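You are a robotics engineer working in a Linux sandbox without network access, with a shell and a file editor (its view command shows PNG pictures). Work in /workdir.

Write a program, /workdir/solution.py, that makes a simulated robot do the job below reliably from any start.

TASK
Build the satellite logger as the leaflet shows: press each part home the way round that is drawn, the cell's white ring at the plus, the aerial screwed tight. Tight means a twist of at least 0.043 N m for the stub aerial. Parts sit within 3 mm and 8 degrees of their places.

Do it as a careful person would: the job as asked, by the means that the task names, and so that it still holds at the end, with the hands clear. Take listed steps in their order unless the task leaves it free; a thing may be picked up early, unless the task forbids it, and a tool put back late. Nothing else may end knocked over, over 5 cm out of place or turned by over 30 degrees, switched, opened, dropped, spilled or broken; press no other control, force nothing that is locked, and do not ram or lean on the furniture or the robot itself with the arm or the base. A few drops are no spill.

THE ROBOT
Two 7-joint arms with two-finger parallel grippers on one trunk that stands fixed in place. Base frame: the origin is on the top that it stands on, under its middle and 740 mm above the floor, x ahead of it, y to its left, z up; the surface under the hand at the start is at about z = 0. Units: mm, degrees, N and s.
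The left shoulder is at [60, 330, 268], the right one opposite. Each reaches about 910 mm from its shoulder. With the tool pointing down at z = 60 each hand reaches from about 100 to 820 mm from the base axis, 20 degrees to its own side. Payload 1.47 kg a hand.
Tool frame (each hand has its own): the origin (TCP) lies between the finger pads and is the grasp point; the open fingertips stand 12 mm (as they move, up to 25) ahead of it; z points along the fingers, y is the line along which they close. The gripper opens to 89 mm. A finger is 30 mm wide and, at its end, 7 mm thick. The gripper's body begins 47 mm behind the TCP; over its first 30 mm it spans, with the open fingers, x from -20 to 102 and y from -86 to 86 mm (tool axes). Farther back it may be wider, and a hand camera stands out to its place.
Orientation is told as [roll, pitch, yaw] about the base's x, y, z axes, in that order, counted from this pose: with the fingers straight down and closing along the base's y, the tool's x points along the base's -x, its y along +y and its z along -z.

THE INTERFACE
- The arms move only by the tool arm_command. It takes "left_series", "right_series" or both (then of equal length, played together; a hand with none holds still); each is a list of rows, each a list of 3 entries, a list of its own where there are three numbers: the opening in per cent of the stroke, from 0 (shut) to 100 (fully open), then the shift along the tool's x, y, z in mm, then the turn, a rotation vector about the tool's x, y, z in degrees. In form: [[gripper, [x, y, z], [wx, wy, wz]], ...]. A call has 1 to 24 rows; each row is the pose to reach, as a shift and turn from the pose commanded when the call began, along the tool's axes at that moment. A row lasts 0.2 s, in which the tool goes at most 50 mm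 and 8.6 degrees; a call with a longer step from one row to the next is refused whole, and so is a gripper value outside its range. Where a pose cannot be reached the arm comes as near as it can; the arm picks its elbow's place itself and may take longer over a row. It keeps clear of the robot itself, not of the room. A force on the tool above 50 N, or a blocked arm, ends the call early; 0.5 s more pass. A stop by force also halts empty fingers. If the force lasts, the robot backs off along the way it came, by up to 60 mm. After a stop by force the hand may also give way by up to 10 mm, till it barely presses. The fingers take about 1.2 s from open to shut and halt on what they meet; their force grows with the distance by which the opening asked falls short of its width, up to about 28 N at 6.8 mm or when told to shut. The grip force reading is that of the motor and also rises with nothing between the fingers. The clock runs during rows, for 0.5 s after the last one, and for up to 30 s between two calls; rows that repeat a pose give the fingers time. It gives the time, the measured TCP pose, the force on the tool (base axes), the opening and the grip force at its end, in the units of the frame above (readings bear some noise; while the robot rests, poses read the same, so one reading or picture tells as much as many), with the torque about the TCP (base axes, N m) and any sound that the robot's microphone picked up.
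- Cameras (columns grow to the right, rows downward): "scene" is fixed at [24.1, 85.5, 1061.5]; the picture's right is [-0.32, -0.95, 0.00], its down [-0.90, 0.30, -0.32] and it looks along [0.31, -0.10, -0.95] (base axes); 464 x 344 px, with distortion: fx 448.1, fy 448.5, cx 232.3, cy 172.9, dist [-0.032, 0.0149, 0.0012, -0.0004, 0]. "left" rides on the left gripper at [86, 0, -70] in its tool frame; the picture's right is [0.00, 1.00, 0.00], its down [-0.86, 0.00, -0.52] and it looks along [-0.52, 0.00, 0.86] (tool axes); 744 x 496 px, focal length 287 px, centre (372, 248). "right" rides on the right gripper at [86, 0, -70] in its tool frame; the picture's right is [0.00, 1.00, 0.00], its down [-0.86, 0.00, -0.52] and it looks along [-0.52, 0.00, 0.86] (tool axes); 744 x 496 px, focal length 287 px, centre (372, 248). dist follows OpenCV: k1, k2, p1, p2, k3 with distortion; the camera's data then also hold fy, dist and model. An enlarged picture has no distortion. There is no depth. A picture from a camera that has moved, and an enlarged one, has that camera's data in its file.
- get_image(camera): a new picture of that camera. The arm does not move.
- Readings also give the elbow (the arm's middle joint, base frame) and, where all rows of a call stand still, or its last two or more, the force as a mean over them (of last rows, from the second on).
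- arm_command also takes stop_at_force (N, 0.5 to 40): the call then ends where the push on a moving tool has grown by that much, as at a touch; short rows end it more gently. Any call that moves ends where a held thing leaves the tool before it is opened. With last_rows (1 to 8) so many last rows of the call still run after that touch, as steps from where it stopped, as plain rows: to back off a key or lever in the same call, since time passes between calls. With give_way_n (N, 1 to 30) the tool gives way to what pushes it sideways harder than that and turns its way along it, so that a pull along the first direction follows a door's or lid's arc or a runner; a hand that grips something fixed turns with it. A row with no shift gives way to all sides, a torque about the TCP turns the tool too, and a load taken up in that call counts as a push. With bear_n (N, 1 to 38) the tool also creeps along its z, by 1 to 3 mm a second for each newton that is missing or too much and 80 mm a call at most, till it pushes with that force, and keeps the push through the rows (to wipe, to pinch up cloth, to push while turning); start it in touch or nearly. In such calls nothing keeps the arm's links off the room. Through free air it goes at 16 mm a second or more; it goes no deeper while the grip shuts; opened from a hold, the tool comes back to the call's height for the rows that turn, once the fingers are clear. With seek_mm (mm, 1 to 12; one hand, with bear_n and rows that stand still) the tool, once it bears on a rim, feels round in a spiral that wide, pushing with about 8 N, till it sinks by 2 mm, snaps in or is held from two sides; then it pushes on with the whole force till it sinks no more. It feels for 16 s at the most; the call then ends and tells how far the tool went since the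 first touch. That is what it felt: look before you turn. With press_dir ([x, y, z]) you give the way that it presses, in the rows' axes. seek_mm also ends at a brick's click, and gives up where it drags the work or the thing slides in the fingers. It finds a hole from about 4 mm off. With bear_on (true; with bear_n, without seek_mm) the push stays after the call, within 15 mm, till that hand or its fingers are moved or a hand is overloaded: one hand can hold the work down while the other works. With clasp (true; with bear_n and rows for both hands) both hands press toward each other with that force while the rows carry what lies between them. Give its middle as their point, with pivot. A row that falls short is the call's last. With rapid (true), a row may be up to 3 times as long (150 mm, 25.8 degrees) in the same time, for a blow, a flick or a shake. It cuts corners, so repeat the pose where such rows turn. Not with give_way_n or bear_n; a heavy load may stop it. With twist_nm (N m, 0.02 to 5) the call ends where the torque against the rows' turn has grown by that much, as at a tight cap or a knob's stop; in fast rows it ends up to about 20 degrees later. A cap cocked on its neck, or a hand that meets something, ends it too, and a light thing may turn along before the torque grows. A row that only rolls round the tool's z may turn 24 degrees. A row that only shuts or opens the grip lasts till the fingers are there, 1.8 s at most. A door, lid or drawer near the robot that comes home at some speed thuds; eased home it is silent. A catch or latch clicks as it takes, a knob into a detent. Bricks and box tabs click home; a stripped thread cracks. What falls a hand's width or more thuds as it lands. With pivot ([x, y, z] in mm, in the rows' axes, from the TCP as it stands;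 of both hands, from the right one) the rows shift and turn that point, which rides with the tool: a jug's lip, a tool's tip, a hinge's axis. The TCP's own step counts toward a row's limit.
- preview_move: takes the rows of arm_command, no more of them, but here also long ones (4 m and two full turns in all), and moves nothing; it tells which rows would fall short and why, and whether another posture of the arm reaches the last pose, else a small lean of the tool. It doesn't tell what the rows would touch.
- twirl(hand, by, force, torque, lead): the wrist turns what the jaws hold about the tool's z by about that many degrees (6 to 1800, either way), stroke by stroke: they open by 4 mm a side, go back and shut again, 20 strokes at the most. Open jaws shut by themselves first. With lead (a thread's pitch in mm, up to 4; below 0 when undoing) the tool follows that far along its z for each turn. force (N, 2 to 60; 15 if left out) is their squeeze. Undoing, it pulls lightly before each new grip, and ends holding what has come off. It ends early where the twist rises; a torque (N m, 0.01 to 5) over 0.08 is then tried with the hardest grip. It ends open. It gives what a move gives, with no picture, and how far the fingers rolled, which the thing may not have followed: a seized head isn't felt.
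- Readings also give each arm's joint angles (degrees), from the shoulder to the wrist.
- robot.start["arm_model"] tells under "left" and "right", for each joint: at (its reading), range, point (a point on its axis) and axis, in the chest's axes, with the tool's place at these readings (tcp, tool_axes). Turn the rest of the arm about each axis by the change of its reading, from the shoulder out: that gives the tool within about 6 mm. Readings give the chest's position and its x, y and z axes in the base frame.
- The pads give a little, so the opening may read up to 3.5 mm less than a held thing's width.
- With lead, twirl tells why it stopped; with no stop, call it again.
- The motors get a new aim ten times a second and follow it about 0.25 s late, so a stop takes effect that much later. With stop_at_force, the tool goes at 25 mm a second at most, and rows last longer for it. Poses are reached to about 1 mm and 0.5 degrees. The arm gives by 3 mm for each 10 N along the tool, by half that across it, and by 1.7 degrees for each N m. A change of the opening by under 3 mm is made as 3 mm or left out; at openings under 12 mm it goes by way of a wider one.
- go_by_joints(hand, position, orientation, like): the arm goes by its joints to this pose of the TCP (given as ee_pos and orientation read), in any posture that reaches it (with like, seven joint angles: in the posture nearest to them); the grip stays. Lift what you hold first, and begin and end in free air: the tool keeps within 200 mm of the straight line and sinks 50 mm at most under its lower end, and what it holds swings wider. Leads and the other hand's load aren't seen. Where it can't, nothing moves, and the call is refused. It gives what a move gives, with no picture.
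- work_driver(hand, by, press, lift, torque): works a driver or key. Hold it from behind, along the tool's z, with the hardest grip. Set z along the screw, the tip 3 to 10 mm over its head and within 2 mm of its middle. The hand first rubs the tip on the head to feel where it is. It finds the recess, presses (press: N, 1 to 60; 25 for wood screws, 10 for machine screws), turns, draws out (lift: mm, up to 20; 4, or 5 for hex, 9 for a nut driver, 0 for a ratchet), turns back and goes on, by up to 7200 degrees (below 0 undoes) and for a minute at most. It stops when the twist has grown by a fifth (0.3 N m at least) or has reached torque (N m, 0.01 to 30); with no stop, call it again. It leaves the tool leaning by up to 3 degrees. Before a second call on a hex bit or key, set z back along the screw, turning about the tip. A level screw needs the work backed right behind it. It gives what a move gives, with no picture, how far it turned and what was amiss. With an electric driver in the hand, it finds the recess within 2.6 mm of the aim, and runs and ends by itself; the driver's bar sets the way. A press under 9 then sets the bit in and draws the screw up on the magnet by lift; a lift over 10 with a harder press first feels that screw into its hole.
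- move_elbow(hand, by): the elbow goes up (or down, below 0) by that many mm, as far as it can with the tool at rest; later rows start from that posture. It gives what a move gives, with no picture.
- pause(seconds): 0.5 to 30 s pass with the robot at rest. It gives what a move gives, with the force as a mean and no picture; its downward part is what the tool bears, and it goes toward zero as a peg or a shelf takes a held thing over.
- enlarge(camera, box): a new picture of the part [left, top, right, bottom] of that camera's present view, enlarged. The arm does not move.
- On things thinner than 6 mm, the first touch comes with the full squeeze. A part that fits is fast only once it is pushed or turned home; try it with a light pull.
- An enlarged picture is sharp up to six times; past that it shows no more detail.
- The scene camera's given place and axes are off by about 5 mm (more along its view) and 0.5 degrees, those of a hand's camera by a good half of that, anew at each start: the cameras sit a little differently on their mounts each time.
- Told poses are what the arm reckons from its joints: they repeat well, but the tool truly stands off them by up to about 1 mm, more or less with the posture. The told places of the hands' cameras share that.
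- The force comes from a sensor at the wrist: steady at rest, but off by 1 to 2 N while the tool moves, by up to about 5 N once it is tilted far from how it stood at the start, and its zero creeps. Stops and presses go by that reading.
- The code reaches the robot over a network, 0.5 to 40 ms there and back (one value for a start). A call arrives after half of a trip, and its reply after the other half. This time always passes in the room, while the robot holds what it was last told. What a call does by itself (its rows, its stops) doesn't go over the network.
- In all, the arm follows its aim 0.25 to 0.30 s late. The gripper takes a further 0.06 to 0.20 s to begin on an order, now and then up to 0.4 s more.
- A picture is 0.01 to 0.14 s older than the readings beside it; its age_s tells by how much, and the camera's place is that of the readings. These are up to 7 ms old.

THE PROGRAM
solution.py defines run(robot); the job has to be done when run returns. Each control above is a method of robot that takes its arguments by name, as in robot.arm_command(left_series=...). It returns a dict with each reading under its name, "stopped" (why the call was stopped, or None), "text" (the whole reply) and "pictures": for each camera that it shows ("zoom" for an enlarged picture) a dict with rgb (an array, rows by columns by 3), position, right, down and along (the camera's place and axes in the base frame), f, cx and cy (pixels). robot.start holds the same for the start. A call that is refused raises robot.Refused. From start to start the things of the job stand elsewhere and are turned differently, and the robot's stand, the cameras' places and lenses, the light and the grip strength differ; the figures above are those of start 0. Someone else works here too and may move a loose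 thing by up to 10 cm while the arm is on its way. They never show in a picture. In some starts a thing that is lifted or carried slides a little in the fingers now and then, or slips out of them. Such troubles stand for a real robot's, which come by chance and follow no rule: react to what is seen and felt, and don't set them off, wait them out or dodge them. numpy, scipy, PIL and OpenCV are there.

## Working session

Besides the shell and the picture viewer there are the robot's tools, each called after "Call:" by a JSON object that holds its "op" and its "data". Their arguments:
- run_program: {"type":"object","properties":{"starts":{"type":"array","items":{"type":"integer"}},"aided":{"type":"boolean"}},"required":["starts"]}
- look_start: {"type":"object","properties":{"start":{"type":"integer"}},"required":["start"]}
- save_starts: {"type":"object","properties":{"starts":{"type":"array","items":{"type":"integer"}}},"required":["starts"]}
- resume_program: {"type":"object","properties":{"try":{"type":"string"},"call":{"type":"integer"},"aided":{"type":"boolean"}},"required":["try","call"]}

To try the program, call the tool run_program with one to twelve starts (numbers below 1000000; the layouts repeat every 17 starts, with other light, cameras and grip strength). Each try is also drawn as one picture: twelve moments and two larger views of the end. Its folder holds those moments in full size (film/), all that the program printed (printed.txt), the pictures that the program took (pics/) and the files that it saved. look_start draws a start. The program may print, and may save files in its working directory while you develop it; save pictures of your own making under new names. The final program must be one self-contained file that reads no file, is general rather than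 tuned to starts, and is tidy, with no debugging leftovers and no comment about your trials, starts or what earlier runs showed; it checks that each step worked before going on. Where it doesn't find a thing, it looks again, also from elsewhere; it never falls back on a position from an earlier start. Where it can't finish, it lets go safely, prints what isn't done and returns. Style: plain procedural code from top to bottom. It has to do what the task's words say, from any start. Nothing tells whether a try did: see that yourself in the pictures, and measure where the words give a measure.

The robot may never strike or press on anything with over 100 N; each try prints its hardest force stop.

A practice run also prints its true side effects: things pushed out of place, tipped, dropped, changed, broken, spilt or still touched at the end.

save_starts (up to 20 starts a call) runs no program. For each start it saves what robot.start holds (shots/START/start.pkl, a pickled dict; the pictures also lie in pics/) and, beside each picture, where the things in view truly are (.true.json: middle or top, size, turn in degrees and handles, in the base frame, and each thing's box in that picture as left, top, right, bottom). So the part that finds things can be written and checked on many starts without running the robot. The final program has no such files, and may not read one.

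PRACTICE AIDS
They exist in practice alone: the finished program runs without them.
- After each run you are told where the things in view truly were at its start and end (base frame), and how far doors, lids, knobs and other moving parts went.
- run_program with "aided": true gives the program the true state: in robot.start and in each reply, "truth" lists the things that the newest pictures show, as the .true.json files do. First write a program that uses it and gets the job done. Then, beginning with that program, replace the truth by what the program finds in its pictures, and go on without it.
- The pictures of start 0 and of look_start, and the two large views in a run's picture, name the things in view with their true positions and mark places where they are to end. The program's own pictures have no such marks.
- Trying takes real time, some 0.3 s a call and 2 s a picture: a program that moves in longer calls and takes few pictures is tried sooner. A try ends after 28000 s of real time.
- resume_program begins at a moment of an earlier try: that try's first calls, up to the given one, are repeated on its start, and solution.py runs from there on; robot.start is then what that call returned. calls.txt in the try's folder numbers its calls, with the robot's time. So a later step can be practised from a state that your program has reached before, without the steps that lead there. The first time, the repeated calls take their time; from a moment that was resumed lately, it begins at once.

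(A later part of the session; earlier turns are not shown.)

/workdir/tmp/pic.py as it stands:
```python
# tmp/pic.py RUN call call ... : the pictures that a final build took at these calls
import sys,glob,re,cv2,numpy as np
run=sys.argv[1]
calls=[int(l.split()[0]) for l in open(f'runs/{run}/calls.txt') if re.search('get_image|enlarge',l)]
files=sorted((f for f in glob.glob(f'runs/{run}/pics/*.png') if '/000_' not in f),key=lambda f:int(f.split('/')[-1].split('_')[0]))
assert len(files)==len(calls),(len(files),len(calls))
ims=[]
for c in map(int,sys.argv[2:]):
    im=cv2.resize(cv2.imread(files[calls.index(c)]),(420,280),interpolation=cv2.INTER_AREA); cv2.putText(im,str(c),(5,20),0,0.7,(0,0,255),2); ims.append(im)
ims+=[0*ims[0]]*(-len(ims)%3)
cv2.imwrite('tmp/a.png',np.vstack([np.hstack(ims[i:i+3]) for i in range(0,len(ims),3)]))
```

View /workdir/tmp/b.png

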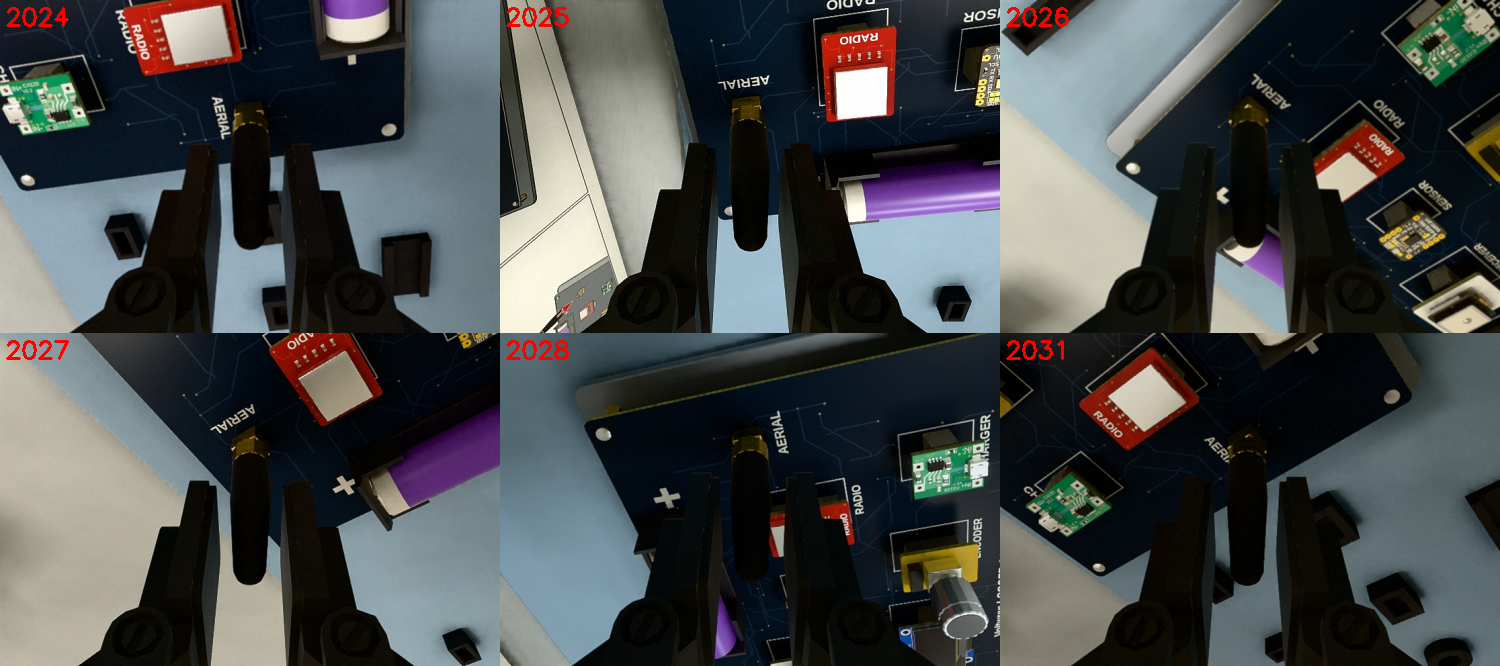

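View /workdir/runs/053_start2026/film.png

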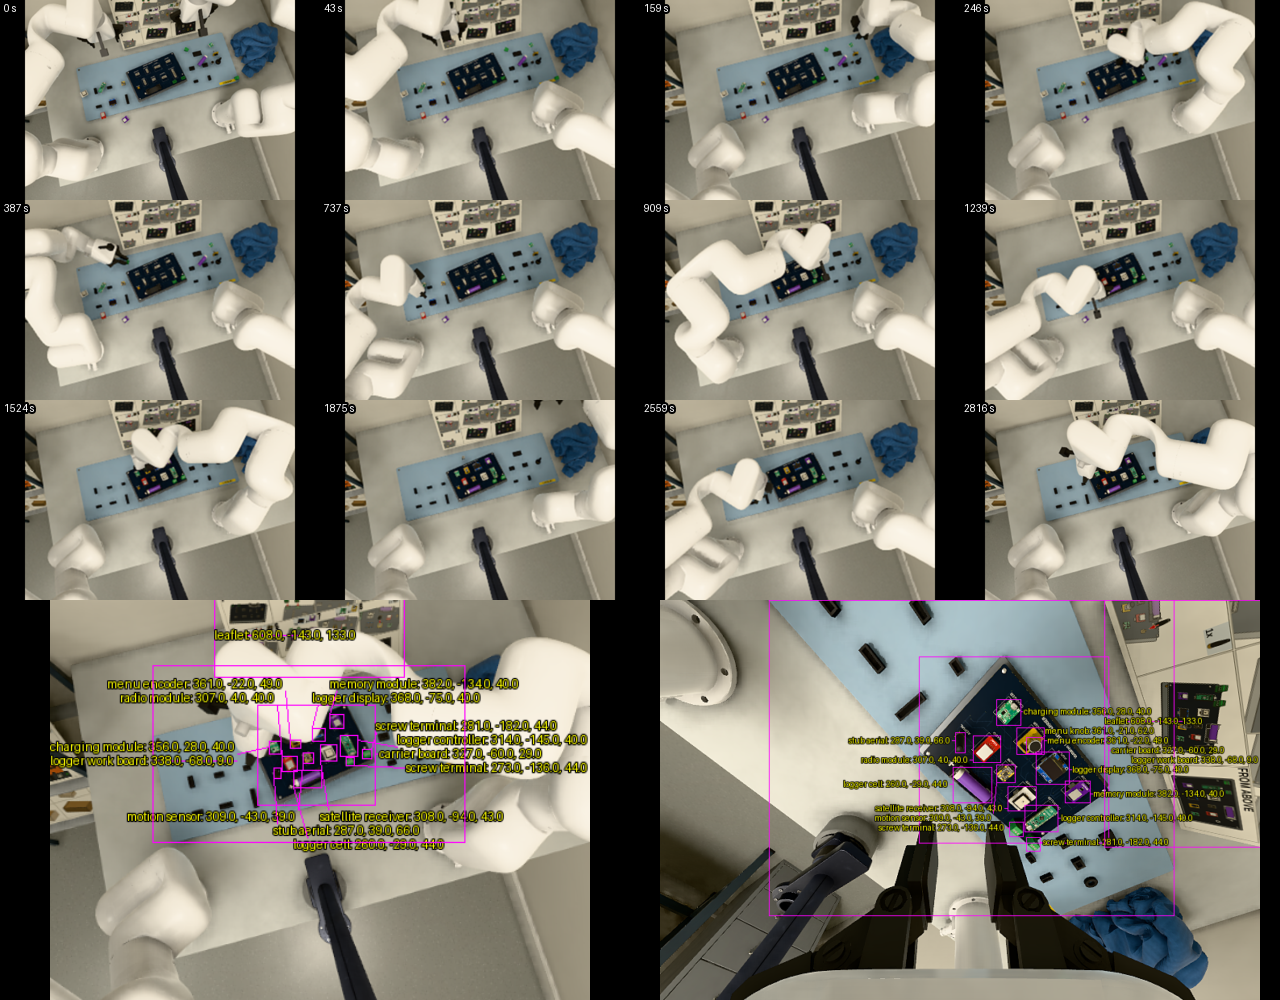

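View /workdir/runs/053_start2031/film.png

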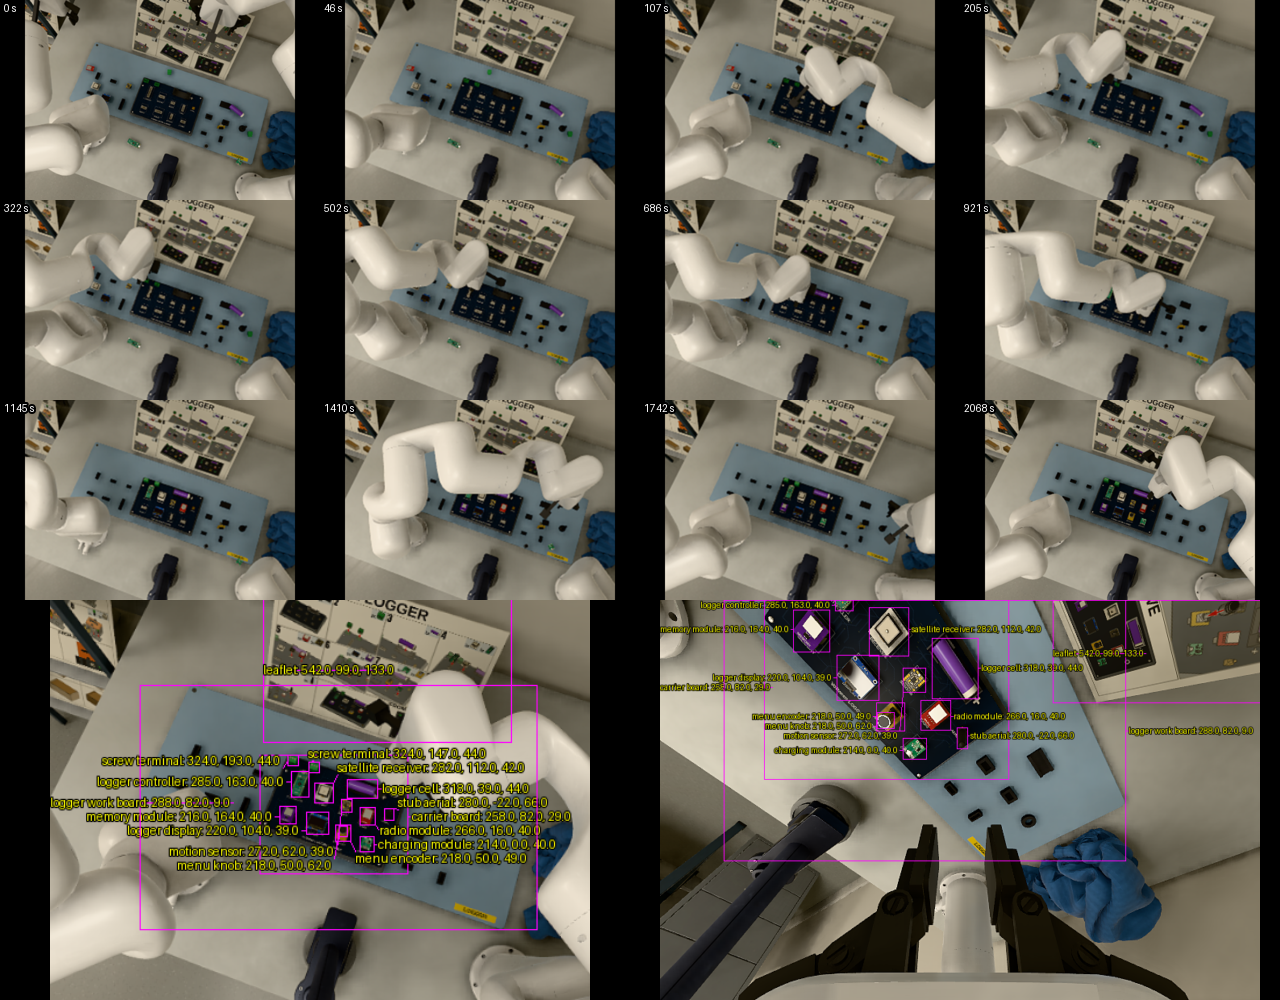

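```bash
cd /workdir; python3 tmp/pic.py 053_start2026 1151 1155 1238 1256 1262 1298 1349 1358 1491 1515 1588 1596 1632 1733 1826; cp tmp/a.png tmp/b.png
for r in 053_start2026 052_start2019; do echo $r; grep -E "get_image" runs/$r/calls.txt | awk '{printf "%s ", $1} END{print ""}'; done
echo; awk '$1>380 && $1<720' runs/053_start2026/calls.txt | awk '{printf "%s%s ", $1, ($4=="go_by_joints"?"J":($4=="arm_command"?"a":($4=="enlarge"?"E":"G")))} END{print ""}'
echo; awk '$1>800 && $1<1060' runs/052_start2019/calls.txt | awk '{printf "%s%s ", $1, ($4=="go_by_joints"?"J":($4=="arm_command"?"a":($4=="enlarge"?"E":"G")))} END{print ""}'
```

```text
053_start2026
1 9 12 15 18 25 28 31 34 1271 1274 1277 1280 1286 1289 1292 1295 1605 1608 1611 1614 1620 1623 1626 1629 
052_start2019
1 9 12 15 18 25 28 31 34 92 95 98 101 108 111 114 117 856 860 863 866 874 877 880 883 

381E 382a 383a 384a 385a 386a 387a 388a 389a 390a 391J 392J 393a 394E 395a 396a 397a 398a 399a 400a 401a 402a 403a 404a 405a 406a 407E 408a 409J 410J 411J 412J 413a 414J 415a 416a 417E 418J 419a 420E 421J 422a 423E 424a 425J 426J 427a 428E 429a 430a 431a 432a 433a 434a 435a 436a 437a 438a 439a 440J 441a 442a 443E 444J 445a 446E 447J 448a 449E 450a 451J 452J 453a 454E 455a 456a 457a 458a 459a 460a 461a 462a 463a 464J 465J 466a 467E 468a 469a 470a 471a 472a 473a 474a 475a 476J 477a 478a 479E 480J 481a 482E 483J 484a 485E 486a 487J 488a 489E 490a 491a 492a 493a 494a 495a 496J 497J 498a 499E 500a 501a 502a 503a 504a 505a 506a 507a 508a 509a 510a 511a 512a 513a 514a 515a 516a 517a 518E 519a 520J 521a 522a 523E 524J 525a 526E 527J 528a 529E 530a 531J 532a 533E 534a 535a 536a 537a 538a 539a 540a 541a 542a 543J 544a 545E 546a 547a 548a 549a 550a 551a 552a 553a 554a 555a 556a 557a 558a 559a 560a 561a 562a 563a 564a 565a 566a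 567E 568a 569J 570a 571a 572E 573J 574a 575E 576J 577a 578E 579a 580J 581J 582a 583E 584a 585a 586a 587a 588a 589a 590a 591a 592J 593a 594a 595a 596a 597a 598a 599a 600a 601a 602a 603J 604a 605a 606E 607J 608a 609E 610J 611a 612E 613a 614J 615a 616E 617a 618a 619a 620a 621a 622a 623a 624a 625a 626J 627a 628a 629J 630a 631a 632E 633J 634a 635E 636J 637a 638E 639a 640J 641J 642a 643E 644a 645a 646a 647a 648a 649a 650a 651a 652a 653J 654J 655a 656E 657a 658a 659a 660a 661a 662a 663a 664a 665a 666a 667a 668a 669a 670a 671a 672a 673a 674a 675a 676E 677a 678J 679a 680a 681E 682J 683a 684E 685J 686a 687E 688a 689J 690a 691E 692a 693a 694a 695a 696a 697a 698a 699a 700a 701J 702J 703a 704E 705a 706a 707a 708a 709a 710a 711a 712a 713a 714a 715a 716a 717a 718a 719a 

801E 802a 803a 804a 805a 806a 807a 808a 809a 810a 811J 812a 813a 814a 815a 816a 817a 818a 819a 820a 821J 822a 823a 824E 825J 826a 827E 828J 829E 830a 831J 832a 833E 834a 835a 836a 837a 838a 839J 840J 841a 842J 843J 844a 845a 846E 847J 848a 849E 850J 851E 852a 853J 854J 855a 856G 857a 858J 859a 860G 861J 862a 863G 864J 865a 866G 867J 868J 869a 870J 871J 872a 873a 874G 875J 876a 877G 878J 879a 880G 881J 882a 883G 884a 885J 886J 887a 888J 889J 890J 891J 892a 893E 894J 895a 896E 897J 898a 899E 900a 901J 902J 903a 904E 905a 906a 907a 908a 909a 910a 911a 912a 913a 914J 915a 916E 917a 918a 919a 920a 921a 922a 923a 924a 925a 926a 927a 928J 929a 930a 931E 932J 933a 934E 935J 936E 937a 938J 939a 940E 941a 942a 943a 944a 945a 946J 947a 948E 949a 950a 951a 952a 953a 954a 955a 956a 957a 958E 959a 960a 961a 962a 963a 964a 965a 966a 967a 968a 969a 970a 971a 972a 973a 974a 975a 976a 977E 978a 979J 980J 981a 982a 983E 984J 985a 986E 987J 988a 989E 990a 991J 992J 993a 994J 995J 996a 997E 998a 999a 1000a 1001a 1002a 1003a 1004a 1005a 1006a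 1007J 1008a 1009E 1010a 1011a 1012a 1013a 1014a 1015a 1016a 1017a 1018a 1019J 1020J 1021a 1022a 1023E 1024J 1025a 1026E 1027J 1028a 1029E 1030a 1031J 1032J 1033a 1034J 1035a 1036E 1037a 1038a 1039a 1040a 1041a 1042a 1043a 1044a 1045a 1046J 1047a 1048E 1049a 1050a 1051a 1052a 1053a 1054a 1055a 1056a 1057a 1058a 1059a 
```

View /workdir/tmp/b.png

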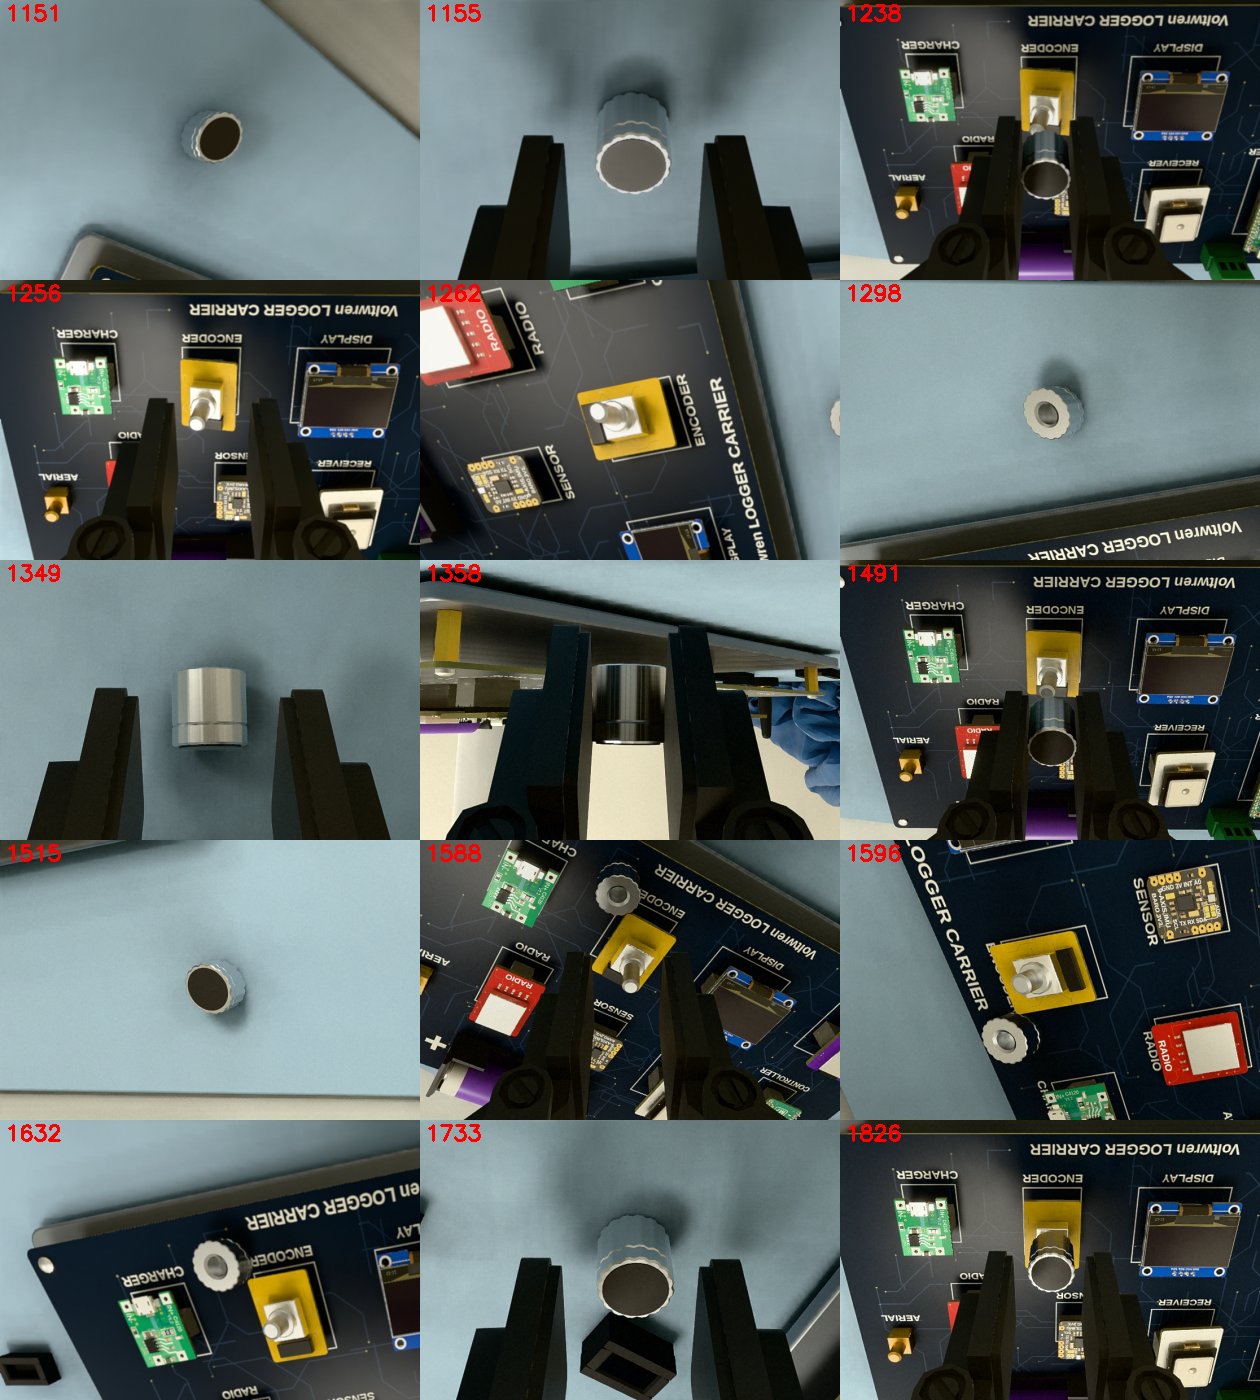

